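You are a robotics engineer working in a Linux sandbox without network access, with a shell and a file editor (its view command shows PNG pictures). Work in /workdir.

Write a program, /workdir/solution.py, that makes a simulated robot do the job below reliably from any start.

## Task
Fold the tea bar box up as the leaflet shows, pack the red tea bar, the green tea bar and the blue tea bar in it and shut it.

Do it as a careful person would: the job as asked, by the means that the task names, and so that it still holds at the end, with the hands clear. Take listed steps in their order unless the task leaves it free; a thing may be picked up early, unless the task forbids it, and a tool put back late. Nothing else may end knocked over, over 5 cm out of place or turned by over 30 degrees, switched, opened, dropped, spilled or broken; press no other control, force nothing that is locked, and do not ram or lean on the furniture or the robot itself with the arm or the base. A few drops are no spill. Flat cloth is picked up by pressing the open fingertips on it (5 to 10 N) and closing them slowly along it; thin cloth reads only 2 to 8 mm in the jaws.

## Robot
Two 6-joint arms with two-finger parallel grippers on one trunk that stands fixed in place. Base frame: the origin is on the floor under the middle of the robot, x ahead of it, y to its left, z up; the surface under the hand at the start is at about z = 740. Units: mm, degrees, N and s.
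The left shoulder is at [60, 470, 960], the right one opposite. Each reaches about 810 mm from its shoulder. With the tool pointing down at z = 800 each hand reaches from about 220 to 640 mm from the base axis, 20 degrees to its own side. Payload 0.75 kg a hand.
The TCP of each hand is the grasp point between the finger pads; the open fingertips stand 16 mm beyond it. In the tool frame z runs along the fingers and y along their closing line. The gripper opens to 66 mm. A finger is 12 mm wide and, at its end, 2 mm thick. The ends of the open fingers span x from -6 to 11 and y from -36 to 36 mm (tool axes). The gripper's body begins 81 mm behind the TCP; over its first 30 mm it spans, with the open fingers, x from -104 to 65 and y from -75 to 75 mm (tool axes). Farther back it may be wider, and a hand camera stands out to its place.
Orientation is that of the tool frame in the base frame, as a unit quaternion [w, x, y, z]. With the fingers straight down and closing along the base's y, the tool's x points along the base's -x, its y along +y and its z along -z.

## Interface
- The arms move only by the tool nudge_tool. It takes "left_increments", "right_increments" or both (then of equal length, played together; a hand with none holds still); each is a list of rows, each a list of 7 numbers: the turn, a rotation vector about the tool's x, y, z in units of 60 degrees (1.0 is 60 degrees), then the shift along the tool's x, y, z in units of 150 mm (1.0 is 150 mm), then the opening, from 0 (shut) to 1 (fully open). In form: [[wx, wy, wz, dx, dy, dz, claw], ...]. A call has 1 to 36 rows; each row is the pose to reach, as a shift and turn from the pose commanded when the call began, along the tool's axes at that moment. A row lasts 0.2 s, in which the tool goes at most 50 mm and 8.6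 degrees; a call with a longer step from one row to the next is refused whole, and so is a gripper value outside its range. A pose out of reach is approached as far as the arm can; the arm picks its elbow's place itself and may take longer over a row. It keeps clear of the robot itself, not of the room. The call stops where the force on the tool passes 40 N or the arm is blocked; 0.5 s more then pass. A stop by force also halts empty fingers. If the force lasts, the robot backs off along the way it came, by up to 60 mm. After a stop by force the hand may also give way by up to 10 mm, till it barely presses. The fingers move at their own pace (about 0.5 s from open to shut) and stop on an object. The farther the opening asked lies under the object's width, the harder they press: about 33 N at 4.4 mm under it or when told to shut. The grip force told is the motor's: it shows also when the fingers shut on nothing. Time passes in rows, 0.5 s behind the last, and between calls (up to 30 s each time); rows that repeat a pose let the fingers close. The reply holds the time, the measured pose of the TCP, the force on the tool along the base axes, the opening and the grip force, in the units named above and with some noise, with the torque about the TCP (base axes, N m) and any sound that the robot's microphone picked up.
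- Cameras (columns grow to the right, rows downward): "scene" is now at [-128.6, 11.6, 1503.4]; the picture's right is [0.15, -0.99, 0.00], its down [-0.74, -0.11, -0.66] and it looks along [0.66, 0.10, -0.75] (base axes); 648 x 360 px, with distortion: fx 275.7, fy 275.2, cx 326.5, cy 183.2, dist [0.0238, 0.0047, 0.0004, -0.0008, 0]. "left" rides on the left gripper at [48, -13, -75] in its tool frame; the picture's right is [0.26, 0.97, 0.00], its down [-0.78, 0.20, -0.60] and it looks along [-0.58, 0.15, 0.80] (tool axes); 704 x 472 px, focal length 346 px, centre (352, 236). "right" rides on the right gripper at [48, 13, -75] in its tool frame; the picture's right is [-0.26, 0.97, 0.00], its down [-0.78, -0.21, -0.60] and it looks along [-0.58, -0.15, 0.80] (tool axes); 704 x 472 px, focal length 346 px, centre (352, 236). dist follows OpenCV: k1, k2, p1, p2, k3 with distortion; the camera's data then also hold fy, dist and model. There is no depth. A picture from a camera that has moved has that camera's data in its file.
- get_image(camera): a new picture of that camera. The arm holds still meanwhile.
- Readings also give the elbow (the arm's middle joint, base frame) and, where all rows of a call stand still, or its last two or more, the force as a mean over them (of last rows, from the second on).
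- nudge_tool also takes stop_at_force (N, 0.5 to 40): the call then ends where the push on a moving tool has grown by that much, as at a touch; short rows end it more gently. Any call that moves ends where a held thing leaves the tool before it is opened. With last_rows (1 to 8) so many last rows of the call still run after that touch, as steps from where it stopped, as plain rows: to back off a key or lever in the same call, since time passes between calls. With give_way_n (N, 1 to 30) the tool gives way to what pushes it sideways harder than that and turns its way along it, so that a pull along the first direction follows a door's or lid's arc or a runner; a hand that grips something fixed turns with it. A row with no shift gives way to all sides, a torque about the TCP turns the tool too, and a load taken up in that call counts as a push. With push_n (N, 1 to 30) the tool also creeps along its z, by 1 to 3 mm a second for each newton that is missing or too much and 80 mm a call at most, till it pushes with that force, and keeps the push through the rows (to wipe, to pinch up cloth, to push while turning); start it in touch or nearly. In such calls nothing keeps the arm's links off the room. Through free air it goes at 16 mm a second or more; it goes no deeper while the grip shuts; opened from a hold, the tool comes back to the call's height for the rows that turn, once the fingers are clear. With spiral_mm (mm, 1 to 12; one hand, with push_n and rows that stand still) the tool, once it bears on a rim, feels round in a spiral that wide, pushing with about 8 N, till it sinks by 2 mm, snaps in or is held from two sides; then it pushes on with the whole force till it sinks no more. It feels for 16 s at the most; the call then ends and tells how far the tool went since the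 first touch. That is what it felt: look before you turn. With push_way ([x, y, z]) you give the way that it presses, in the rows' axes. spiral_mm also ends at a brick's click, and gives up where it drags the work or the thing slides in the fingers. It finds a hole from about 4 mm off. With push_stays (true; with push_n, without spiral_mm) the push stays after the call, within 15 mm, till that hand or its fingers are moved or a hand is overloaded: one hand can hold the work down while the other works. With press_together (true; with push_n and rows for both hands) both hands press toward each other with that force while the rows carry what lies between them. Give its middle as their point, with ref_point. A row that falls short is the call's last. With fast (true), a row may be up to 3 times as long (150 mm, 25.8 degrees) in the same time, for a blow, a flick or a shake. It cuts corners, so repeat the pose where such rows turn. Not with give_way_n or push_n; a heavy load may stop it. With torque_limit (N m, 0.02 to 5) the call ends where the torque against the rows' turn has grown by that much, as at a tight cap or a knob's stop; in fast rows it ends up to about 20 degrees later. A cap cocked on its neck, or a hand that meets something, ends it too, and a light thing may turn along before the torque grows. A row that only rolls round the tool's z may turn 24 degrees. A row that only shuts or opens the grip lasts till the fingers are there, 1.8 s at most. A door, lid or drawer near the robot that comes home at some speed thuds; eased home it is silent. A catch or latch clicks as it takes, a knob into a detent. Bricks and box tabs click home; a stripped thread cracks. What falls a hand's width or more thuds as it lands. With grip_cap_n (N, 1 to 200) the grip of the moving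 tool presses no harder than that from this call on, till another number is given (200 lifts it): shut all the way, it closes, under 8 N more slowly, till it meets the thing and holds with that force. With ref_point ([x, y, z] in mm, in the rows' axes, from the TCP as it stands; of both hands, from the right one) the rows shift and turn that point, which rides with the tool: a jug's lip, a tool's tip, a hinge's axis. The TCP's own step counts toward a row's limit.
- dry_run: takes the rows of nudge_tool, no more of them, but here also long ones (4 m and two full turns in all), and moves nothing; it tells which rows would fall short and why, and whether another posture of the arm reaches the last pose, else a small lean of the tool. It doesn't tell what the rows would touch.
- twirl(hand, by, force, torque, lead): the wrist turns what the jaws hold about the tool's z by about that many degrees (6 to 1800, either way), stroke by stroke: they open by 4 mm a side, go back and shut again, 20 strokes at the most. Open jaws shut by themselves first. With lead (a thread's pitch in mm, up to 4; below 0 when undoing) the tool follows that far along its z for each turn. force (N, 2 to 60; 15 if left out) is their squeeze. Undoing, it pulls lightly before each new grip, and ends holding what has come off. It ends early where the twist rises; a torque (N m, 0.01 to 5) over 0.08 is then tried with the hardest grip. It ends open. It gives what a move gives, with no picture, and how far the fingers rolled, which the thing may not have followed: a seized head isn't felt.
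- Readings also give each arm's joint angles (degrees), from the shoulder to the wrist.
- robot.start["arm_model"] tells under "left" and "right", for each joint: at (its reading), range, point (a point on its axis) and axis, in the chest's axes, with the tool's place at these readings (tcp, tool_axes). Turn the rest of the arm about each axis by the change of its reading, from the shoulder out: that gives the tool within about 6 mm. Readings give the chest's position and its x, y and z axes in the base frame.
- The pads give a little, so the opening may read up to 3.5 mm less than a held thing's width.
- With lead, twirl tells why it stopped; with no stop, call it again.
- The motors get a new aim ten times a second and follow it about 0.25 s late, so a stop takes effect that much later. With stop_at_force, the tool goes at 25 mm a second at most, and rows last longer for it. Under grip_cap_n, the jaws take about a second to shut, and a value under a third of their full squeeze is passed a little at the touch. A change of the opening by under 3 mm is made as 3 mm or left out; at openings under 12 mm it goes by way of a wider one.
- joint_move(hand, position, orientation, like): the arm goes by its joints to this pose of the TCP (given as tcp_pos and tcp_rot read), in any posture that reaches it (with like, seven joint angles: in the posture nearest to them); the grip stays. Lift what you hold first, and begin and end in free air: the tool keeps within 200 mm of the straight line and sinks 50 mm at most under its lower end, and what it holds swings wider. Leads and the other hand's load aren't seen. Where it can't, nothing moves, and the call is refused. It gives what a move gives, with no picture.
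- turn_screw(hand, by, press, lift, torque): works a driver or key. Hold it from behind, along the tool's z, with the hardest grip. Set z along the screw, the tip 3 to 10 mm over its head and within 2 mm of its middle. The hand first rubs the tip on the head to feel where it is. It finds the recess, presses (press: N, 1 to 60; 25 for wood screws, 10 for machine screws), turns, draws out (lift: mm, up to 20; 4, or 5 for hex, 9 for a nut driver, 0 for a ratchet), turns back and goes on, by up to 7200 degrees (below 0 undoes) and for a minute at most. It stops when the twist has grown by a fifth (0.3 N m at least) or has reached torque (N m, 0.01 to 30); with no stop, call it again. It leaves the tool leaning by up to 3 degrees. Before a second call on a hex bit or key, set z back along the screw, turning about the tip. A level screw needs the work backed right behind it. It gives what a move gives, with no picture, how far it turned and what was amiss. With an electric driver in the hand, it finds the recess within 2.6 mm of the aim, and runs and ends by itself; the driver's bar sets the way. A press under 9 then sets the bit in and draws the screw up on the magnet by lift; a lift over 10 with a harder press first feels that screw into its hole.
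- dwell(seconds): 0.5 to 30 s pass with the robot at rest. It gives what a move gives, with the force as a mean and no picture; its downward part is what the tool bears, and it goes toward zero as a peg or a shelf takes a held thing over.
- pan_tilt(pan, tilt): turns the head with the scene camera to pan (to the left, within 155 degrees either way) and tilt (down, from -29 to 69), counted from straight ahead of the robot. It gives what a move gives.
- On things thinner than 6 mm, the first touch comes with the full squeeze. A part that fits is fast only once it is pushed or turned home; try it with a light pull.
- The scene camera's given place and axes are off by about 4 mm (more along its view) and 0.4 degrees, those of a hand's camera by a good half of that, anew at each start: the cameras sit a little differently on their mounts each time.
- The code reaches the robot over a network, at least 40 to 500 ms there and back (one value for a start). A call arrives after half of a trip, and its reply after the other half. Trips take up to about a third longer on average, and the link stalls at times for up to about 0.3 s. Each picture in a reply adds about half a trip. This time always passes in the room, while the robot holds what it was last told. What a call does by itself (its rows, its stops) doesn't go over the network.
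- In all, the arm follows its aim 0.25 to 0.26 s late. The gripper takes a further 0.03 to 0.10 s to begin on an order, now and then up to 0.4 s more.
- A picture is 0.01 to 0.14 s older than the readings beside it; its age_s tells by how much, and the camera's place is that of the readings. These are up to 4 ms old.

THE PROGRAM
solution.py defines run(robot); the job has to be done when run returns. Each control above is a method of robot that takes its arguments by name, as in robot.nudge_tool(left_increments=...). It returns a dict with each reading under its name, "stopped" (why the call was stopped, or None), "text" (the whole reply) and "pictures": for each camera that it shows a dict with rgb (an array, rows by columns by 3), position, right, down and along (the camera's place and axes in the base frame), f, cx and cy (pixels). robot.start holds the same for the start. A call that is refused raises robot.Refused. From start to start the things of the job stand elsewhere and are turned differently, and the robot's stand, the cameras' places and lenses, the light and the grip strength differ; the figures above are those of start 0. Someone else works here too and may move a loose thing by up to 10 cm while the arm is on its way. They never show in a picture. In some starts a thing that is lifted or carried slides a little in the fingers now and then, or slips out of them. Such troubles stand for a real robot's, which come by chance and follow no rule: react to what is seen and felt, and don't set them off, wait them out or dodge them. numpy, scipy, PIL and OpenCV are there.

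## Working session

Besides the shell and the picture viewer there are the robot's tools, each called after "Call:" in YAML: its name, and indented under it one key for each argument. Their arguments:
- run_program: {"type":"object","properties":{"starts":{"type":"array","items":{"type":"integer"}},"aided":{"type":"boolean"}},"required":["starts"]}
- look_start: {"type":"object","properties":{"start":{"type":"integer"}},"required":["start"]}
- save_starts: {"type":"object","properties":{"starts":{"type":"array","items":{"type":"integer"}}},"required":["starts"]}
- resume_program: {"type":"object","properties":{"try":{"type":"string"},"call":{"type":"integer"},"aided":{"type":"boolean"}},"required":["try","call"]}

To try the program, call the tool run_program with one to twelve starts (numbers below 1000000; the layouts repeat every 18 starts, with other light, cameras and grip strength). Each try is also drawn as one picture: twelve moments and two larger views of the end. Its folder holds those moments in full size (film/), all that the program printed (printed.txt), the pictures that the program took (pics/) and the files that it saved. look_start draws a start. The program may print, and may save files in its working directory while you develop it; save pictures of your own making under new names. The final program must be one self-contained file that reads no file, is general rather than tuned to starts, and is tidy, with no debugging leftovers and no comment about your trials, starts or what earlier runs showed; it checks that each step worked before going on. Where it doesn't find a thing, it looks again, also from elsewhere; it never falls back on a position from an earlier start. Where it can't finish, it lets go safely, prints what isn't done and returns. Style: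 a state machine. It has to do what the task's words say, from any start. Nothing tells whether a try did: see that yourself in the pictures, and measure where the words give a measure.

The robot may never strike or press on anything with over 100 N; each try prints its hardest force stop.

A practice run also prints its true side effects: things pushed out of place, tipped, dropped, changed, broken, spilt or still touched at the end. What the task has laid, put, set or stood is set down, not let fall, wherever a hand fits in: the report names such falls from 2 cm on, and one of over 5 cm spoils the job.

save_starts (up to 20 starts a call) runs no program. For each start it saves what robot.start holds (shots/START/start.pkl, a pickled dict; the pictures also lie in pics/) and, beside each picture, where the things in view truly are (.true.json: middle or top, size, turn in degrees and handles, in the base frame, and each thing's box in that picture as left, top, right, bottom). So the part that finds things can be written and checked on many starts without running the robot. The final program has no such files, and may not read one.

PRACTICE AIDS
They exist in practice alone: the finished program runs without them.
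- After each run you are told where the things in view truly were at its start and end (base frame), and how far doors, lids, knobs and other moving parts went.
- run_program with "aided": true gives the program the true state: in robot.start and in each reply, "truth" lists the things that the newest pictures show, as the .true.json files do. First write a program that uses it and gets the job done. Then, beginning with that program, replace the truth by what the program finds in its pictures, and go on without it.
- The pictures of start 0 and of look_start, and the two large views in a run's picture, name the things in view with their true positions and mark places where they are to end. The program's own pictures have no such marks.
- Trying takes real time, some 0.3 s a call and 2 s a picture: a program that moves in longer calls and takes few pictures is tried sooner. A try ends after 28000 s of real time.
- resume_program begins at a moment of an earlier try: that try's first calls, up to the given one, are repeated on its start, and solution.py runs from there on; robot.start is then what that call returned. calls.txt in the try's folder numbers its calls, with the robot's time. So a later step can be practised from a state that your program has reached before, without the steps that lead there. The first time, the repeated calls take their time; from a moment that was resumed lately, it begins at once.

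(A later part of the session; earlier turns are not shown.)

```bash
cd /workdir && cat dev/e2.py
```

```text
PARK={'left':Pose([280,380,1000],tool_axes(-Z,-X)),'right':Pose([300,-300,980],tool_axes(-Z,X))}
def fingertip(frame,point,along,closing,across=0.0,corner=2.5):
    R=tool_axes(along,closing); return frame@Pose(np.array(point,float)-R@vec(corner,across,TIP),R)
def leaning(a,toward=-90): return vec(-sin(a)*cos(toward),-sin(a)*sin(toward),-cos(a))
def kept(a): return max(0,.57*(a-11.4))
def jaws(frame,closing,out,z,tilt,w,outer=False,along=0):
    """tool over a crease frame; one fingertip at (out, z); tilt>0 leans the hand to the inside"""
    sg=1 if (-frame.R[:,0])@closing>0 else -1
    return fingertip(frame,[out,along,z],[sin(tilt),0,-cos(tilt)],-sg*X,-sg*w/2 if outer else sg*w/2)
CHAIN=('front wall','wall top','inner wall')
LHOLD=((35,8),leaning(30,75),vec(cos(160),sin(160),0))
CAP=14
class Job:
    def __init__(s,robot,n=0):
        s.robot=Counted(robot); s.mover=Mover(s.robot); s.arms=s.mover.arms
        for h,o in zip(HANDS,OFF[n]): s.arms[h].offset=np.array(o)
        s.box=true_box(robot.start)
        if STATE:
            A,s.box.place,s.box.angles,s.robot.n=pickle.loads(STATE)
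            for h in HANDS:
                d=A[h]; d['command']=Pose(*d['command']); s.arms[h].__dict__.update(d)
    def look(s,tag='look',cams='scene'):
        for c in cams.split():
            r=s.robot.get_image(camera=c); true_box(r,s.box)
        pickle.dump(({h:{k:(v.p,v.R) if k=='command' else v for k,v in a.__dict__.items() if k in('lag','way','opening','push','strain','aim','command','known')} for h,a in s.arms.items()},s.box.place,s.box.angles,s.robot.n),open(f'state{s.robot.n}.pkl','wb'))
        log(f"#{s.robot.n} {tag}",s.box.place,' '.join(f"{short(k)}={v:.0f}" for k,v in s.box.angles.items() if abs(v)>=2))
    def land(s,h,pose,force,opening,clear=60,within=99):
        m,a=s.mover,s.arms[h]
        m.go(h,pose.shifted(Z*clear),opening=opening,free=True,grip_cap_n=200)
        aim=pose
        for attempt in range(3):
            m.go(h,aim.shifted(Z*5),mm=20,free=True); m.settle(h)
            m.go(h,aim.shifted(-Z*3),mm=3)
            a.push=-Z*force*.8; m.go(h,aim,mm=3)
            for k in range(3):
                d=force-a.force[2]
                if abs(d)<3: break
                a.push=a.push-Z*d*.8; m.go(h,aim)
            e=(a.pose@(TIP*Z)-pose@(TIP*Z))*[1,1,0]
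            if within<99: report(s,'pressed',[h])
            if abs(e@pose.R[:,1])<within or attempt==2: return e
            s.unload(h); aim=aim.shifted(-e)
    def unload(s,h):
        a=s.arms[h]; a.push=np.zeros(3); s.mover.go(h,a.target.shifted(Z*1.5))
    def lift(s,h,up=70):
        s.unload(h); s.mover.go(h,s.arms[h].target.shifted(Z*up))
    def drag(s,goal):
        m=s.mover
        f={'left':lambda b:fingertip(b.pose,[20,183,CARD],-Z,-X),'right':lambda b:fingertip(b.pose,[0,-95,CARD],leaning(32),X,corner=-3.5)}
        for h in HANDS: m.jump(h,f[h](s.box).shifted(Z*80)); s.land(h,f[h](s.box),8,0)
        a=s.box.place; n=int(np.hypot(*(goal-a)[:2])/12)+4
        m.send({h:s.arms[h].steps([f[h](Box(*(a+(goal-a)*t))) for t in np.arange(1,n+1)/n],[0]*n) for h in HANDS}); report(s,'dragged',HANDS)
        for h in HANDS: s.lift(h)
        s.box.place=vec(381,187,-3); s.look()
    def hold(s,h,point,along,closing,force=20):
        a=s.arms[h]; R=tool_axes(along,closing)
        pose=fingertip(s.box.pose,[*point,CARD],along,closing,corner=-3.5 if R[2,0]>0 else 8.5)
        if a.push.any(): s.lift(h,80)
        s.over(h,pose,80); s.land(h,pose,force,0,80); report(s,'hold',[h])
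    def over(s,h,pose,up=70):
        a=s.arms[h]; p=pose.shifted(Z*up); q=a.inverse(p,a.aim)
        if q is None or abs(q-a.aim).max()>45 or not hasattr(a,'known'): s.mover.jump(h,p); a.known=1
    def pinch(s,name,along,closing,edge,roll=33,shrink=6,P=25,cap=14):
        m,a=s.mover,s.arms['left']; frame=s.box.crease(name,along)
        w=66; d=w-edge-5; t0=-np.degrees(2.8/w)
        at=lambda d,t,w,z=CARD:jaws(frame,closing,-d,z,t,w+2*np.clip(t/3,0,2))
        s.over('left',at(d,t0,w)); s.land('left',at(d,t0,w),P,w,70,1.5)
        m.play('left',[at(d,t0,w-5)]*2,w-6-shrink-10,grip_cap_n=cap); report(s,'squeezed',['left'])
        ts=np.r_[t0+1.5,np.linspace(2,roll,7)]
        m.play('left',[at(d-shrink*.5*t/roll,t,w-6-shrink*t/roll) for t in ts]); report(s,'rolled',['left'])
        s.unload('left')
        m.play('left',[at(d,ts[-1],w-6-shrink,CARD+5).shifted(frame.R[:,0]*k) for k in(0,2,4,6)],66,grip_cap_n=200)
        m.go('left',a.target.shifted(Z*50+frame.R[:,0]*8)); s.box.angles[name]=18 if name!='inner wall' else 11; s.look()
    def force_path(s,h,poses,openings=None,chunk=3,within=2.5,limit=24,tag=None):
        m,a=s.mover,s.arms[h]; W=np.broadcast_to(a.opening if openings is None else openings,len(poses))
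        for k in range(0,len(poses),chunk):
            stop=m.play(h,poses[k:k+chunk],W[k:k+chunk])
            if stop and 'held' in stop: m.play(h,poses[k:k+chunk][-1:],W[k:k+chunk][-1:])
            for i in range(3):
                if np.linalg.norm(a.pose@(TIP*Z)-a.target@(TIP*Z))<within or np.linalg.norm(a.force)>limit: break
                m.stiffen(h,limit); m.play(h,[a.target])
            if tag: report(s,f'{tag} {k} i{i}',[h])
    def relax(s,h):
        a=s.arms[h]; a.strain=np.zeros(6); s.mover.play(h,[a.target])
    def come(s,h,start,opening,up=60):
        m=s.mover; s.over(h,start,up)
        m.go(h,start.shifted(Z*up),opening=opening,free=True,grip_cap_n=200); m.go(h,start.shifted(Z*6),mm=20,free=True); m.go(h,start,mm=4,free=True); m.settle(h)
    def arc(s,name,along,closing,length,final,tilt=-8):
        m,a=s.mover,s.arms['left']; th0=s.box.angles[name]; frame=s.box.crease(name,along)
        edge=lambda t:vec(length*cos(t)+1.5*sin(t),1.5+length*sin(t)-1.5*cos(t))
        low=min(edge(th0)[1]-2.5,9)
        def tip(t,pre):
            p=edge(t)-low*vec(cos(max(t,86+tilt)),sin(max(t,86+tilt)))
            k=np.interp(t,[90,180],[0,90])
            return jaws(frame,closing,*(p-pre*vec(cos(k),sin(k))),tilt,66,True)
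        s.come('left',tip(th0,-6),66)
        m.go('left',tip(th0,5),mm=4)
        T=np.linspace(th0,120,14)[1:]; m.play('left',[tip(t,np.interp(t,[60,120],[5,2])) for t in T]); report(s,f'arc 120',['left'])
        s.force_path('left',[tip(t,0) for t in np.linspace(120,final,9)[1:]],chunk=2,within=1.5,limit=26,tag='arc')
        s.relax('left')
        m.play('left',[tip(t,-2) for t in np.linspace(final,kept(final)-8,8)])
        m.go('left',a.target.shifted(Z*60)); s.box.angles[name]=kept(final); s.look()
    def ear(s,name,closing,final=158,z=20):
        m,a=s.mover,s.arms['left']; side=PANELS[name].parent; al=s.box.angles[side]
        frame=s.box.crease(side); v=np.sign(frame.R[:,1]@s.box.pose.R@PANELS[name].outward)
        def at(b,w,clear=0):
            r=np.interp(b,[0,70],[20,36])
            lean=np.interp(b,[110,150],[al,86]); h=43.5
            top=1.5+h*sin(lean)+r*sin(b)*cos(lean); up=top-z
            inward=-h*cos(lean)+r*sin(b)*sin(lean)+(-1.5-clear)*cos(b)
            inward-=np.interp(b,[70,110],[2+.5*up,.07*up])
            tilt=np.interp(b,[0,90],[16,0]); inward-=up*np.tan(np.radians(tilt))
            return jaws(frame,closing,-inward,z,tilt,w,along=v*(68.2+r*cos(b)+(1.5+clear)*sin(b)+6+.43*up)),inward
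        b0=s.box.angles[name]; s.come('left',at(b0,0,10+max(0,-b0)*.5)[0],0,50)
        for B in (np.linspace(b0,75,8),np.linspace(85,125,5),np.linspace(130,final,5)):
            W=[0 if b<60 else min(66,at(b,0)[1]+np.interp(b,[100,140,final],[24,8,1.5])) for b in B]
            m.play('left',[at(b,w)[0] for b,w in zip(B,W)],W)
        m.play('left',[a.target]*2); report(s,'ear squeezed',['left'])
        B=np.linspace(final,70,8); W=[min(66,at(b,0,3)[1]+np.interp(b,[100,final],[28,14])) for b in B]
        m.play('left',[at(b,w,3)[0] for b,w in zip(B,W)],W)
        m.go('left',a.target.shifted(Z*70)); s.box.angles[name]=kept(final); s.look()
    def sides(s):
        s.mover.jump('right',PARK['right'])
        for side,al,cl in(('far side',0,X),('near side',0,-X)):
            for k in range(4):
                if s.box.angles[side]>13: break
                s.pinch(side,al,cl,45,cap=CAP)
        s.mover.go('left',Pose(s.box.pose@vec(0,100,150),s.arms['left'].target.R))
        s.hold('right',(0,-55),leaning(36),X,25)
        for side,al,cl in(('near side',-40,-X),('far side',40,-X)): s.arc(side,al,cl,45,160)
    def ears(s):
        for name,cl,hp in(('near front ear',X,(55,-150)),('far front ear',X,(-55,-150)),('far back ear',-X,(0,-52)),('near back ear',-X,None)):
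            if hp:
                s.mover.go('left',Pose(s.box.pose@vec(0,100,150),s.arms['left'].target.R))
                s.hold('right',hp,leaning(38),X)
            s.ear(name,cl)
    def on_chain(s,A,r,off=0):
        return s.box.crease('front wall').inverse()@(s.box.panel_pose('inner wall',dict(zip(CHAIN,A)))@vec(0,-123.4-r,-off))
    def chain_path(s,keys,step=8):
        K=np.array(keys,float); phi=K.sum(1); P=np.linspace(phi[0],phi[-1],int(abs(phi[-1]-phi[0])/step)+2)
        return [vec(*(np.interp(p,phi,K[:,j]) for j in range(3))) for p in P]
    def hem(s,closing=Y,along=-47):
        m,a=s.mover,s.arms['right']; frame=s.box.crease('front wall',along); A0=vec(*(s.box.angles[k] for k in CHAIN))
        low=min(s.on_chain(A0,45)[2]-2,8)
        def tip(A,pre):
            phi=A.sum(); tilt=np.interp(phi,[40,90,170],[-25,-8,-16]); k=max(phi,115+tilt)
            p=s.on_chain(A,45)[[0,2]]-low*vec(cos(k),sin(k))-pre*vec(cos(max(phi-90,0)),sin(max(phi-90,0)))
            return jaws(frame,closing,p[0]+2,p[1],tilt,0)
        s.come('right',tip(A0,-7),0); m.go('right',tip(A0,6),mm=4); report(s,'hem touch',['right'])
        P=s.chain_path([A0,(14,9,15),(26,11,19)],7)[1:]; m.play('right',[tip(A,6) for A in P]); report(s,'hem up',['right'])
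        P=s.chain_path([(26,11,19),(14,28,36),(5,48,58),(0,68,80),(0,82,96)],7)[1:]
        s.force_path('right',[tip(A,1) for A in P],tag='hem')
        s.relax('right'); m.play('right',[tip(A,-4) for A in s.chain_path([(8,34,42),(0,82,96)],15)[::-1]]); m.go('right',a.target.shifted(Z*50+frame.R[:,0]*15))
        s.box.angles.update(zip(CHAIN,(8,40,48))); s.look()
    def front_up(s,closing=Y,along=-30,tilt=-36):
        m,a=s.mover,s.arms['right']; frame=s.box.crease('front wall',along); A0=vec(*(s.box.angles[k] for k in CHAIN))
        def tip(t,pre):
            A=vec(t,*A0[1:]); N=np.array([s.on_chain(A,0)[[0,2]],vec(45*cos(t)+1.5*sin(t),1.5+45*sin(t)-1.5*cos(t))]); k=115+tilt
            n=vec(sin(k),-cos(k)); nose=N[np.argmax(N@n)]; nose=N[0]+n*((nose-N[0])@n)
            p=nose-low*vec(cos(k),sin(k))
            return jaws(frame,closing,p[0]+2-pre,p[1],tilt,0)
        low=min(s.on_chain(A0,0)[2]-2,14)
        s.come('right',tip(A0[0],-7),0); m.go('right',tip(A0[0],6),mm=4); report(s,'front touch',['right'])
        m.play('right',[tip(t,6).shifted(Z*np.interp(t,[A0[0],30],[0,3])) for t in np.linspace(A0[0],50,7)[1:]]); report(s,'front 50',['right'])
        m.play('right',[tip(t,3) for t in np.linspace(50,85,6)[1:]]); report(s,'front 85',['right'])
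        m.play('right',[tip(t,-4) for t in np.linspace(85,30,5)]); m.go('right',a.target.shifted(frame.R[:,0]*20),a.target.shifted(Z*70+frame.R[:,0]*30))
        s.box.angles['front wall']=42; s.look()
    def slide(s,h,goal):
        m,a=s.mover,s.arms[h]; p=a.push; a.push=-Z*6; m.go(h,a.target); report(s,'eased',[h]); m.go(h,a.target.shifted(np.r_[goal-s.box.place[:2],0]),mm=12); s.box.place[:2]=goal; report(s,'slid',[h]); m.go(h,a.pose); a.push=p; m.go(h,a.target); report(s,'pressed',[h]); s.look()
    def roll(s,closing=Y,r=33,along=-47):
        m,a=s.mover,s.arms['right']; frame=s.box.crease('front wall',along); A0=vec(*(s.box.angles[k] for k in CHAIN))
        def at(A,off=0):
            t=A[0]; h=np.interp(A.sum(),[190,270],[25,13.5]); o=vec(h*cos(t)+(1.5+off)*sin(t),1.5+h*sin(t)-(1.5+off)*cos(t))
            i=s.on_chain(A,r)[[0,2]]; k=np.interp(t,[70,90],[0,1]); tilt=-np.degrees(np.arctan2(i[1]-o[1],o[0]-i[0]))
            tilt=-42*(1-k)+tilt*k; w=66*(1-k)+np.linalg.norm(i-o)*k
            return jaws(frame,closing,*o,tilt,w,True),w
        start=at(A0,8)[0]; s.over('right',start.shifted(frame.R[:,0]*30))
        P=[start.shifted(-start.R[:,2]*d) for d in (70,0)]
        m.go('right',P[0],opening=66,free=True,grip_cap_n=200); m.go('right',P[1],mm=15,free=True); m.settle('right'); report(s,'roll start',['right'])
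        P=[at(vec(t,*A0[1:])) for t in np.linspace(A0[0],88,8)]; s.force_path('right',[p for p,w in P],[w for p,w in P],chunk=4,tag='wall')
        P=[at(A) for A in s.chain_path([(88,*A0[1:]),(90,60,70),(90,78,86),(90,90,90)],5)[1:]]
        s.force_path('right',[p for p,w in P],[w for p,w in P],within=2,tag='roll')
        m.play('right',[a.target]*3,0); report(s,'squeezed',HANDS); s.look()
    def front(s):
        m=s.mover; m.jump('right',PARK['right'])
        for k in range(4):
            if sum(s.box.angles[c] for c in CHAIN)>9: break
            s.pinch('inner wall',0,Y,42,36,cap=CAP)
    def front2(s):
        s.hold('left',*LHOLD,25); s.hem(); s.front_up(); s.slide('left',vec(378,60))
    def free(s):
        for h in HANDS:
            if s.arms[h].push.any(): s.lift(h,90)
        s.look('free')
```

```bash
cd /workdir && cat dev/motion.py dev/box.py dev/exp.py dev/b.sh dev/l.sh
```

```text
from collections import namedtuple

import cv2
import numpy as np
from scipy.ndimage import gaussian_filter1d, map_coordinates
from scipy.optimize import least_squares
from scipy.spatial.transform import Rotation

HANDS = ("left", "right")
TABLE_Z = 740.0
X, Y, Z = np.eye(3)
DOWN = np.diag([-1.0, 1.0, -1.0])
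FULL_OPENING = 66.0
TIP = 16.0


class Trouble(Exception):
    """A step did not go as it should."""


# ------------------------------------------------------------------ poses

def vec(*v):
    return np.array(v, float)


def unit(v):
    v = np.asarray(v, float)
    return v / np.linalg.norm(v)


def sin(degrees):
    return np.sin(np.radians(degrees))


def cos(degrees):
    return np.cos(np.radians(degrees))


def turn(v):
    """Rotation matrix of a rotation vector given in degrees."""
    x, y, z = v
    a = (x * x + y * y + z * z) ** 0.5
    if a < 1e-10:
        return np.eye(3)
    k = np.array([[0, -z, y], [z, 0, -x], [-y, x, 0]]) / a
    return np.eye(3) + sin(a) * k + (1 - cos(a)) * k @ k


def turn_of(R):
    """Rotation vector, in degrees, of a rotation matrix."""
    return np.degrees(cv2.Rodrigues(np.ascontiguousarray(R))[0].ravel()) if np.trace(R) < 2.99 \
        else np.degrees([R[2, 1] - R[1, 2], R[0, 2] - R[2, 0], R[1, 0] - R[0, 1]]) / 2


class Pose:
    """A rigid placement."""

    def __init__(self, p=(0, 0, 0), R=None):
        self.p = np.array(p, float)
        self.R = np.eye(3) if R is None else R

    def __matmul__(self, other):
        if isinstance(other, Pose):
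            return Pose(self.p + self.R @ other.p, self.R @ other.R)
        return np.asarray(other, float) @ self.R.T + self.p

    def inverse(self):
        return Pose(-self.R.T @ self.p, self.R.T)

    def shifted(self, d):
        return Pose(self.p + d, self.R)


def tool_axes(along, closing):
    """Tool orientation with the fingers along one direction and the closing line nearest to another."""
    z = unit(along)
    y = unit(closing - z * np.dot(closing, z))
    return np.array([np.cross(y, z), y, z]).T


# ------------------------------------------------------------------ arms

Step = namedtuple("Step", "q way command opening")


class Arm:
    """Kinematics of one arm, with its calibration and its joints' sag and friction."""

    JOINTS = [0, 1, 3, 4, 5, 6]
    GIVE = np.array([0.5, 0.2, 0.25, 1.2, 0.35, 0.0])  # degrees per N m

    def __init__(self, start, hand):
        self.hand = hand
        self.side = s = 1 if hand == "left" else -1
        self.range = np.array(start["arm_model"][hand]["range"])[self.JOINTS]
        self.points = np.array([[60, 470 * s, 912], [60, 470 * s, 960], [119.55, 470 * s, 1260],
                                [119.55, 470 * s, 1460], [119.55, 470 * s, 1560], [119.55, 470 * s, 1664.7]])
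        self.axes = np.array([-s * Z, Y, Y, -s * Z, Y, -s * Z])
        self.tcp = vec(119.55, 470 * s, 1759.75)
        self.offset = np.zeros(6)
        self.mount = Pose()
        self.lag = np.zeros((2, 6))
        self.way = np.zeros(6)
        self.opening = FULL_OPENING
        self.push = np.zeros(3)
        self.strain = np.zeros(6)
        self.take_reading(start)
        self.aim = self.q.copy()
        self.command = self.forward(self.q)

    def forward(self, q, jacobian=False):
        R, t = np.eye(3), np.zeros(3)
        points, axes = np.empty((6, 3)), np.empty((6, 3))
        for i in range(6):
            points[i], axes[i] = R @ self.points[i] + t, R @ self.axes[i]
            R = R @ turn(self.axes[i] * q[i])
            t = points[i] - R @ self.points[i]
        pose = Pose(R @ self.tcp + t, R)
        if jacobian:
            return pose, np.r_[np.radians(np.cross(axes, pose.p - points).T), axes.T]
        return pose

    def inverse(self, pose, near):
        """The joint angles for a pose that lie nearest to the given ones, or None if it is out of reach."""
        s, upper, fore, crook = self.side, np.hypot(59.55, 300), 300.0, np.degrees(np.arctan2(59.55, 300))
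        x, y, z = pose.p - 199.75 * pose.R[:, 2] - self.points[1]
        bend = (x * x + y * y + z * z - upper ** 2 - fore ** 2) / (2 * upper * fore)
        if abs(bend) > 0.997:
            return None
        bend = np.degrees(np.arccos(bend))
        waist = np.degrees(np.arctan2(y, x))
        lean = np.degrees(np.arctan2(np.hypot(x, y), z) - np.arctan2(fore * sin(bend), upper + fore * cos(bend)))
        M = (turn(Z * waist) @ turn(Y * (lean + bend))).T @ pose.R
        best = None
        for flip in (1, -1):
            wrist = np.degrees([-s * np.arctan2(flip * M[1, 2], flip * M[0, 2]), flip * np.arccos(np.clip(M[2, 2], -1, 1)),
                                -s * np.arctan2(flip * M[2, 1], -flip * M[2, 0])])
            q = np.r_[-s * waist, lean - crook, bend + crook, wrist]
            if (q > self.range[:, 0] + 3).all() and (q < self.range[:, 1] - 3).all():
                if best is None or abs(q - near).sum() < abs(best - near).sum():
                    best = q
        return best

    def take_reading(self, reply):
        w, x, y, z = reply[self.hand + "_tcp_rot"]
        read = Pose(reply[self.hand + "_tcp_pos"], Rotation.from_quat([x, y, z, w]).as_matrix())
        q = np.array(reply[self.hand + "_joint angles"])[self.JOINTS]
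        now, J = self.forward(q, True)
        self.q = q + J[:3].T @ np.linalg.solve(J[:3] @ J[:3].T + 4 * np.eye(3), read.p - now.p)
        self.read = read
        self.force = np.array(reply[self.hand + "_force"])
        self.width = reply[self.hand + "_grip_width"]

    @property
    def pose(self):
        """Where the tool truly is."""
        return self.forward(self.q + self.offset)

    @property
    def target(self):
        """Where the tool is meant to be."""
        return self.forward(self.aim + self.offset)

    def expected_lag(self, q, way):
        """By how much the joints come to rest off their command after moving the given ways."""
        reach = np.hypot(*(self.forward(q).p - self.points[0])[:2]) / 550
        sag = vec(0, 1.22 * reach, 0.55, 0.05, 0.15, 0)
        band = vec(0.28, 0.76 * reach ** 0.5, 0.45, 0.15, 0.15, 0.25)
        return sag - band * way + self.lag[0] * (1 - way) / 2 + self.lag[1] * (1 + way) / 2

    def learn_lag(self, before):
        """Corrects the expected lag by what was left over after a move through free air."""
        rest = self.q - self.aim
        for j in range(6):
            if (self.q[j] - before[j]) * self.way[j] > 0.1 and abs(rest[j]) < 1.5:
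                self.lag[int(self.way[j] > 0), j] += (0.5 if j < 3 else 0.3) * rest[j]

    def command_for(self, q, way):
        """The pose to command so that the joints come to rest at q and the fingertips press with self.push."""
        pose, J = self.forward(q, True)
        torque = (np.degrees(J[:3].T @ self.push) + J[3:].T @ np.cross(TIP * pose.R[:, 2], self.push)) / 1000
        return self.forward(q - self.expected_lag(q, way) + self.GIVE * torque + self.strain)

    def steps(self, poses, openings):
        """The steps that take the tool through true poses."""
        q, way, steps = self.aim, self.way.copy(), []
        for pose, opening in zip(poses, openings):
            new = self.inverse(pose, q + self.offset)
            if new is None or abs(new - self.offset - q).max() > 60:
                raise Trouble(f"the {self.hand} hand can't reach {np.round(pose.p)}")
            new -= self.offset
            way = np.where(abs(new - q) > 0.01, np.sign(new - q), way)
            if self.push[2] < -1:
                way = np.where(abs(new - q) > 0.03, way, 0) * [1, 0, 1, 1, 1, 1] + [0, 1, 0, 0, 0, 0]
            q = new
            steps.append(Step(q, way, self.command_for(q, way), float(opening)))
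        return [Step(self.aim, steps[0].way, self.command_for(self.aim, steps[0].way), self.opening)] + steps

    def row(self, step):
        move = self.command.inverse() @ step.command
        return [*(turn_of(move.R) / 60).tolist(), *(move.p / 150).tolist(), step.opening / FULL_OPENING]


def blend(a, b, t, pivot=0 * Z):
    """The pose at the share t of the way from a to b, with the tool point `pivot` going in a straight line."""
    R = turn(turn_of(b.R @ a.R.T) * t) @ a.R
    return Pose((a @ pivot) * (1 - t) + (b @ pivot) * t - R @ pivot, R)


def between(a, b, mm, degrees, pivot=0 * Z):
    """Evenly spaced poses from a to b, without a."""
    way = max(np.linalg.norm(b @ pivot - a @ pivot), np.linalg.norm(b.p - a.p))
    n = int(max(1, np.ceil(way / mm), np.ceil(np.linalg.norm(turn_of(b.R @ a.R.T)) / degrees)))
    return [blend(a, b, k / n, pivot) for k in range(1, n + 1)]


class Mover:
    """Plays paths of true tool poses on the robot."""

    def __init__(self, robot):
        self.robot = robot
        self.reply = robot.start
        self.arms = {hand: Arm(robot.start, hand) for hand in HANDS}

    def note(self, reply):
        self.reply = reply
        for arm in self.arms.values():
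            arm.take_reading(reply)

    def jump(self, hand, pose, like=None):
        """Goes to a pose by the joints, which also makes the commanded pose known."""
        arm = self.arms[hand]
        q = arm.inverse(pose, vec(45, 40, 60, 0, 70, 0) if like is None else like)
        if q is None:
            raise Trouble(f"the {hand} hand can't reach {np.round(pose.p)}")
        q -= arm.offset
        way = np.where(abs(q - arm.q) > 0.3, np.sign(q - arm.q), 0)
        command = arm.forward(q - arm.expected_lag(q, way))
        x, y, z, w = Rotation.from_matrix(command.R).as_quat()
        self.note(self.robot.joint_move(hand=hand, position=command.p.tolist(), orientation=[w, x, y, z],
                                        like=np.insert(q, 2, 0).tolist()))
        arm.aim, arm.way, arm.command = q, way, command

    def within_limits(self, steps):
        """Splits the steps that are too long for one row."""
        fine = {hand: [] for hand in steps}
        last = {hand: self.arms[hand].command for hand in steps}
        for row in zip(*steps.values()):
            row = dict(zip(steps, row))
            parts = max(len(between(last[hand], step.command, 47, 8.2)) for hand, step in row.items())
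            for hand, step in row.items():
                fine[hand] += [step._replace(command=blend(last[hand], step.command, k / parts))
                               for k in range(1, parts + 1)]
                last[hand] = step.command
        return fine

    def send(self, steps, **options):
        """Plays the steps of each hand, one a row; returns why it stopped, or None."""
        count = max(map(len, steps.values()))
        steps = self.within_limits({hand: path + path[-1:] * (count - len(path)) for hand, path in steps.items()})
        for first in range(0, max(map(len, steps.values())), 36):
            part = {hand: path[first:first + 36] for hand, path in steps.items()}
            rows = {hand + "_increments": [self.arms[hand].row(step) for step in part[hand]] for hand in part}
            self.note(self.robot.nudge_tool(**rows, **options))
            stop = self.reply["stopped"] or ("out of reach" in self.reply["text"] and "out of reach") or None
            for hand in part:
                arm = self.arms[hand]
                arm.aim, arm.way, arm.command, arm.opening = part[hand][-1]
                if stop:
                    arm.aim, arm.way, arm.command = arm.q.copy(), np.zeros(6), arm.read
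            if stop:
                return stop
        return None

    def play(self, hand, poses, openings=None, free=False, **options):
        """Plays one pose a row, with one opening for all rows or one for each."""
        arm, before = self.arms[hand], self.arms[hand].q
        openings = np.broadcast_to(arm.opening if openings is None else openings, len(poses))
        stop = self.send({hand: arm.steps(poses, openings)}, **options)
        if free and not stop:
            arm.learn_lag(before)
        return stop

    def settle(self, *hands, within=0.8):
        """Trims free hands onto their targets, joint by joint."""
        for _ in range(4):
            steps = {}
            for hand in hands:
                arm = self.arms[hand]
                if np.linalg.norm(arm.pose @ (TIP * Z) - arm.target @ (TIP * Z)) > within:
                    miss = arm.aim - arm.q
                    way = np.where(abs(miss) > [0.04, 0.04, 0.05, 0.12, 0.12, 0.3], np.sign(miss), 0)
                    steps[hand] = [Step(arm.aim, way, arm.command_for(arm.aim, way), arm.opening)]
            if not steps:
                return
            self.send(steps)
            for hand in steps:
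                arm = self.arms[hand]
                for j in np.flatnonzero(arm.way):
                    arm.lag[int(arm.way[j] > 0), j] += 0.8 * np.clip(arm.q[j] - arm.aim[j], -0.5, 0.5)

    def stiffen(self, hand, limit):
        """Makes up for what a load has bent the joints by, as long as the force stays under the limit."""
        arm = self.arms[hand]
        if np.linalg.norm(arm.force) < limit:
            arm.strain = arm.strain + 0.8 * np.clip(arm.aim - arm.q, -1.2, 1.2)

    def go(self, hand, *poses, mm=30, degrees=7, opening=None, **options):
        """Takes a hand through the poses on straight lines."""
        rows = [self.arms[hand].target]
        for pose in poses:
            rows += between(rows[-1], pose, mm, degrees, TIP * Z)
        return self.play(hand, rows[1:], opening, **options)


# ------------------------------------------------------------------ the box

CARD = 3.0
Panel = namedtuple("Panel", "parent hinge outward outline")


def mirrored(half):
    return half + [(-x, y) for x, y in half[::-1]]


def blank_panels():
    """The panels of the flat blank. x runs along the front wall, y from the front wall to the lid."""
    panels = {
        "base": Panel(None, None, None, mirrored([(86.5, -71.6), (86.5, 71.6)])),
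        "front wall": Panel("base", (0, -71.6), -Y, mirrored([(87.5, -116.6), (87.5, -71.6)])),
        "wall top": Panel("front wall", (0, -116.6), -Y, mirrored([(83.5, -123.4), (83.5, -116.6)])),
        "inner wall": Panel("wall top", (0, -123.4), -Y, mirrored(
            [(30, -165.5), (32, -168.5), (62, -168.5), (64, -165.5), (80.5, -165.5), (83.5, -123.4)])),
        "back wall": Panel("base", (0, 71.6), Y, mirrored([(86.5, 71.6), (86.5, 116.6)])),
        "lid": Panel("back wall", (0, 116.6), Y, mirrored([(82, 116.6), (82, 249.2)])),
        "flap": Panel("lid", (0, 249.2), Y, mirrored([(77.5, 249.2), (65, 286)])),
    }
    for side, s in (("near", -1), ("far", 1)):
        for name, parent, hinge, outward, outline in (
                (" side", "base", (86.5, 0), s * X, [(86.5, -68.2), (131.5, -68.2), (131.5, 68.2), (86.5, 68.2)]),
                (" front ear", side + " side", (109, -68.2), -Y,
                 [(89, -126), (120, -126), (130, -107), (130, -68.2), (89, -68.2)]),
                (" back ear", side + " side", (109, 68.2), Y,
                 [(89.6, 68.2), (130, 68.2), (130, 100), (120, 120.7), (89.6, 120.7)]),
                (" wing", "lid", (82, 183), s * X, [(82, 123.3), (89, 125), (96, 129.5), (103, 137), (111, 148),
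                                                    (119, 163), (119, 229), (82, 243)])):
            panels[side + name] = Panel(parent, (s * hinge[0], hinge[1]), outward, [(s * x, y) for x, y in outline][::s])
    return panels


PANELS = blank_panels()


class Box:
    """Where the box lies and how far each crease is folded."""

    def __init__(self, x, y, yaw):
        self.place = vec(x, y, yaw)
        self.angles = {name: 0.0 for name in PANELS if name != "base"}

    @property
    def pose(self):
        return Pose([*self.place[:2], TABLE_Z], turn(Z * self.place[2]))

    def panel_pose(self, name, angles=None):
        """Takes points of the flat blank to where this panel has them now."""
        if name == "base":
            return self.pose
        panel, angle = PANELS[name], {**self.angles, **(angles or {})}[name]
        R, hinge = turn(np.cross(panel.outward, Z) * angle), vec(*panel.hinge, CARD / 2)
        return self.panel_pose(panel.parent, angles) @ Pose(hinge - R @ hinge, R)

    def crease(self, name, along=0.0, angles=None):
        """The frame of a crease: x out along the unfolded panel, y along the crease, z to the box's inner face."""
        panel = PANELS[name]
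        R = np.array([panel.outward, np.cross(Z, panel.outward), Z]).T
        return self.panel_pose(panel.parent, angles) @ Pose(vec(*panel.hinge, 0) + R[:, 1] * along, R)


import pickle, json
np.set_printoptions(precision=1, suppress=True, linewidth=200)
LOG=open('log.txt','w')
def log(*a): print(*a,file=LOG,flush=True)
NM={'left side':'near side','right side':'far side','left front ear':'near front ear','right front ear':'far front ear','left back ear':'near back ear','right back ear':'far back ear','left lid wing':'near wing','right lid wing':'far wing','lid flap':'flap'}
def short(k): return ''.join(w[0] for w in k.split()).upper()+('ing' if 'wing' in k else '')
def truth(r): return {NM.get(n,n):t for t in r.get('truth',[]) for n in [t['name'].replace('tea bar box ','')]}
def true_box(r,box=None):
    T=truth(r); box=box or Box(0,0,0)
    for k in box.angles:
        if k in T: box.angles[k]=T[k]['now']
    K=[k for k in ('near side','far side','front wall','back wall') if k in T]
    if 'tea bar box' in T:
        b=T['tea bar box']; c=np.array(b['centre'],float)
        A=np.array([(0,0)]+[PANELS[k].hinge for k in K],float); B=np.array([c[:2]]+[T[k]['pivot'][:2] for k in K])
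        ax=[np.degrees(np.arctan2(*T[k]['axis'][1::-1]))-np.degrees(np.arctan2(*np.cross(PANELS[k].outward,Z)[1::-1])) for k in K]
        ax=(np.array(ax)+180)%360-180
        box.place=least_squares(lambda x:np.r_[((A@turn(Z*x[2])[:2,:2].T+x[:2])-B).ravel(),x[2]-b['yaw'],(x[2]-ax)],[c[0],c[1],b['yaw']]).x
    return box
def report(job,tag,hands=(),pic=None):
    m=job.mover; r=m.reply
    if pic:
        for c in pic.split(): r=m.robot.get_image(camera=c)
    T=truth(r); s=' '.join(f"{short(k)}={T[k]['now']:.0f}" for k in PANELS if k in T and abs(T[k]['now'])>=2)
    b=T.get('tea bar box'); inv=job.box.pose.inverse()
    if b: s+=f" | box {inv@np.array(b['centre'])} yaw {b['yaw']-job.box.place[2]:.0f}"+(f" tilt {b['tilt']}" if b['tilt'] else '')
    for h in hands:
        a=m.arms[h]; s+=f" | {h[0]} tip {inv@(a.pose@(TIP*Z))} e {inv.R@(a.pose@(TIP*Z)-a.target@(TIP*Z))} F {inv.R@a.force} w {a.width}"
    extra=[l for l in m.reply['text'].split('\n') if any(k in l for k in('sound','short','hear','click','slip','left the'))]
    log(f"{m.reply['time']:.0f} #{getattr(m.robot,'n',0)} {tag}: {s}",m.reply['stopped'] or '',*extra)
OFF={0:([0.29,-0.02,0.13,-2.49,0.42,0.26],[1.41,0.54,-0.29,-3.03,-1.11,-1.43]),4:([0.52,0.13,-0.17,-0.58,-0.8,1.92],[0.76,0.18,-0.43,-0.29,-1.33,4.02])}
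RANGE=[[-175.0, 175.0], [-104.0, 70.0], [0.0, 0.0], [2.0, 178.0], [-175.0, 175.0], [-105.0, 126.0], [-175.0, 175.0]]
class Counted:
    def __init__(s,robot):
        s.r=robot; s.n=0; s.Refused=robot.Refused; s.start=dict(robot.start); s.start.setdefault('arm_model',{h:{'range':RANGE} for h in HANDS})
    def __getattr__(s,k):
        def f(**a):
            s.n+=1; return getattr(s.r,k)(**a)
        return f
from scipy.spatial import cKDTree
def _box(a,b,st=8):
    g=[np.linspace(a[i],b[i],int(abs(b[i]-a[i])/st)+2) for i in range(3)]; P=np.stack(np.meshgrid(*g),-1).reshape(-1,3)
    return P[((P==np.array(a))|(P==np.array(b))).any(1)]
_BODY=np.concatenate([_box([-32,-75,-100],[27,75,-77]),_box([-38,-20,-135],[15,20,-100]),_box([-104,-26,-125],[-70,26,-95]),_box([-70,-20,-137],[-38,20,-115]),_box([-35,-35,-215],[35,35,-135],12)])
def hand_points(arm,pose,w,q):
    F=[]
    for z in np.r_[16:-36:-4,-45,-55,-65,-75]:
        k=min(16-z,51); hw=6+k*.43 if z>-40 else 20; c=2.5*(1-k/51); i=w/2+.07*(16-z); o=w/2+2+.5*k
        F+=[(c+a*hw,s*y,z) for a in(-1,-.5,0,.5,1) for y in(i,(i+o)/2,o) for s in(1,-1)]
    P=pose@np.concatenate([F,_BODY,_box([27,-13*arm.side-13,-90],[65,-13*arm.side+13,-66])])
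    R=turn(arm.axes[0]*q[0])@turn(Y*q[1]); el=arm.points[1]+R@(arm.points[2]-arm.points[1]); wr=pose@(-199.75*Z)
    d=unit(wr-el); a=unit(np.cross(d,Z)); b=np.cross(d,a)
    C=[el+(wr-el)*t+32*(a*cos(k)+b*sin(k)) for t in np.linspace(0,1,15) for k in range(0,360,45)]
    return np.concatenate([P,C]),len(F)
CLEAR={}
_send=Mover.send
def send(self,steps,**o):
    n=max(map(len,steps.values())); worst=(999,999,999)
    for k in sorted({*range(0,n,2),n-1}):
        P={}
        for h,a in self.arms.items():
            st=steps[h][min(k,len(steps[h])-1)] if h in steps else Step(a.aim,0,0,a.opening)
            P[h]=hand_points(a,a.forward(st.q+a.offset),st.opening,st.q+a.offset)
        d=cKDTree(P['left'][0]).query(P['right'][0],distance_upper_bound=60)[0].min()
        B=np.concatenate([P[h][0][P[h][1]:] for h in steps])
        worst=np.minimum(worst,(d,B[:,2].min()-740,np.hypot(np.maximum(B[:,0]-165,0),np.maximum(B[:,2]-850,0)).min()))
    if worst[0]<18 or worst[1]<22 or worst[2]<15: log(f'   !! clearance hands {worst[0]:.0f} table {worst[1]:.0f} platform {worst[2]:.0f}')
    return _send(self,steps,**o)
Mover.send=send
#!/bin/sh
cd /workdir; (cat dev/motion.py dev/box.py dev/exp.py; if [ -n "$1" ]; then python3 -c "import glob;print('STATE=',repr(open(glob.glob('runs/$1*/state$2.pkl')[0],'rb').read()))"; else echo STATE=None; fi; cat dev/e2.py dev/r.py) > solution.py; python3 -m py_compile solution.py
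#!/bin/sh
cd /workdir; cat runs/$(ls runs | tail -1)/log.txt
```

Call:
run_program:
  starts: [0]
  aided: true

```text
start 0: the program ran to its end; ended at 681 s after 507 calls; force stops 1, the hardest at 43 N; side effects: gs flat box is still touched; picture: runs/029_start0/film.png
truly, at the start (base frame, mm): tea bar box middle [400.0, 58.0, 741.0], turned -9.0 degrees; tea bar middle [568.0, -317.0, 749.0], turned 29.0 degrees; tea bar box inside top [400.0, 60.0, 743.0], turned -9.0 degrees; tea bar middle [413.0, -242.0, 749.0], turned 169.0 degrees; tea bar middle [632.0, -202.0, 749.0], turned -165.0 degrees; tea bar box inner wall middle [378.0, -86.0, 741.0], turned to 0.0 degrees (shut 90.0, open 0.0); tea bar box wall top middle [382.0, -61.0, 741.0], turned to -0.0 degrees (shut 90.0, open 0.0); tea bar box left side middle [292.0, 74.0, 741.0], turned to 0.0 degrees (shut 90.0, open 0.0); tea bar box front wall middle [386.0, -35.0, 741.0], turned to -0.0 degrees (shut 90.0, open 0.0); tea bar box right front ear middle [493.0, -54.0, 741.0], turned to -0.0 degrees (shut 90.0, open 0.0); tea bar box left back ear middle [306.0, 167.0, 741.0], turned to 0.0 degrees (shut 90.0, open 0.0); tea bar box left front ear middle [278.0, -21.0, 741.0], turned to -0.0 degrees (shut 90.0, open 0.0); tea bar box back wall middle [414.0, 151.0, 741.0], turned to -0.0 degrees (shut 90.0, open 0.0); tea bar box left lid wing middle [330.0, 257.0, 741.0], turned to 0.0 degrees (shut 90.0, open 0.0); tea bar box lid middle [428.0, 239.0, 741.0], turned to -0.0 degrees (shut 90.0, open 0.0); tea bar box right side middle [508.0, 42.0, 741.0], turned to 0.0 degrees (shut 90.0, open 0.0)
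truly, at the end (base frame, mm): tea bar box middle [388.0, 74.0, 741.0], turned -8.0 degrees; tea bar middle [568.0, -317.0, 749.0], turned 29.0 degrees; tea bar box inside top [388.0, 75.0, 743.0], turned -8.0 degrees; tea bar middle [413.0, -242.0, 749.0], turned 169.0 degrees; tea bar middle [632.0, -202.0, 749.0], turned -165.0 degrees; tea bar box right side middle [472.0, 62.0, 764.0], turned to 93.2 degrees (shut 90.0, open 0.0); tea bar box left front ear middle [287.0, -10.0, 764.0], turned to -3.4 degrees (shut 90.0, open 0.0); tea bar box front wall middle [374.0, -20.0, 741.0], turned to -0.0 degrees (shut 90.0, open 0.0); tea bar box wall top middle [371.0, -45.0, 742.0], turned to 6.2 degrees (shut 90.0, open 0.0); tea bar box left side middle [303.0, 86.0, 764.0], turned to 91.3 degrees (shut 90.0, open 0.0); tea bar box inner wall middle [367.0, -70.0, 744.0], turned to -1.5 degrees (shut 90.0, open 0.0); tea bar box back wall middle [401.0, 167.0, 742.0], turned to 0.0 degrees (shut 90.0, open 0.0); tea bar box right back ear middle [489.0, 154.0, 764.0], turned to -7.3 degrees (shut 90.0, open 0.0); tea bar box right front ear middle [463.0, -35.0, 764.0], turned to -9.3 degrees (shut 90.0, open 0.0); tea bar box left back ear middle [314.0, 179.0, 764.0], turned to -3.5 degrees (shut 90.0, open 0.0); tea bar box lid middle [414.0, 255.0, 742.0], turned to -0.0 degrees (shut 90.0, open 0.0)
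truly, parts that move: tea bar box inner wall turns from 90 (shut) to 0 (open) degrees: 0 at the start, -2.2 to 3.5 on the way, -1.5 at the end; tea bar box wall top turns from 90 (shut) to 0 (open) degrees: -0 at the start, -0.4 to 7.3 on the way, 6.2 at the end; tea bar box left side turns from 90 (shut) to 0 (open) degrees: 0 at the start, 0 to 160.3 on the way, 91.3 at the end; tea bar box front wall turns from 90 (shut) to 0 (open) degrees: -0 at the start, -7.6 to 1.5 on the way, -0 at the end; tea bar box right front ear turns from 90 (shut) to 0 (open) degrees: -0 at the start, -75.5 to 12.8 on the way, -9.3 at the end; tea bar box left back ear turns from 90 (shut) to 0 (open) degrees: 0 at the start, -76 to 7.8 on the way, -3.5 at the end; tea bar box left front ear turns from 90 (shut) to 0 (open) degrees: -0 at the start, -76.1 to 17.1 on the way, -3.4 at the end; tea bar box back wall turns from 90 (shut) to 0 (open) degrees: -0 at the start, -2.5 to 1.9 on the way, 0 at the end
```

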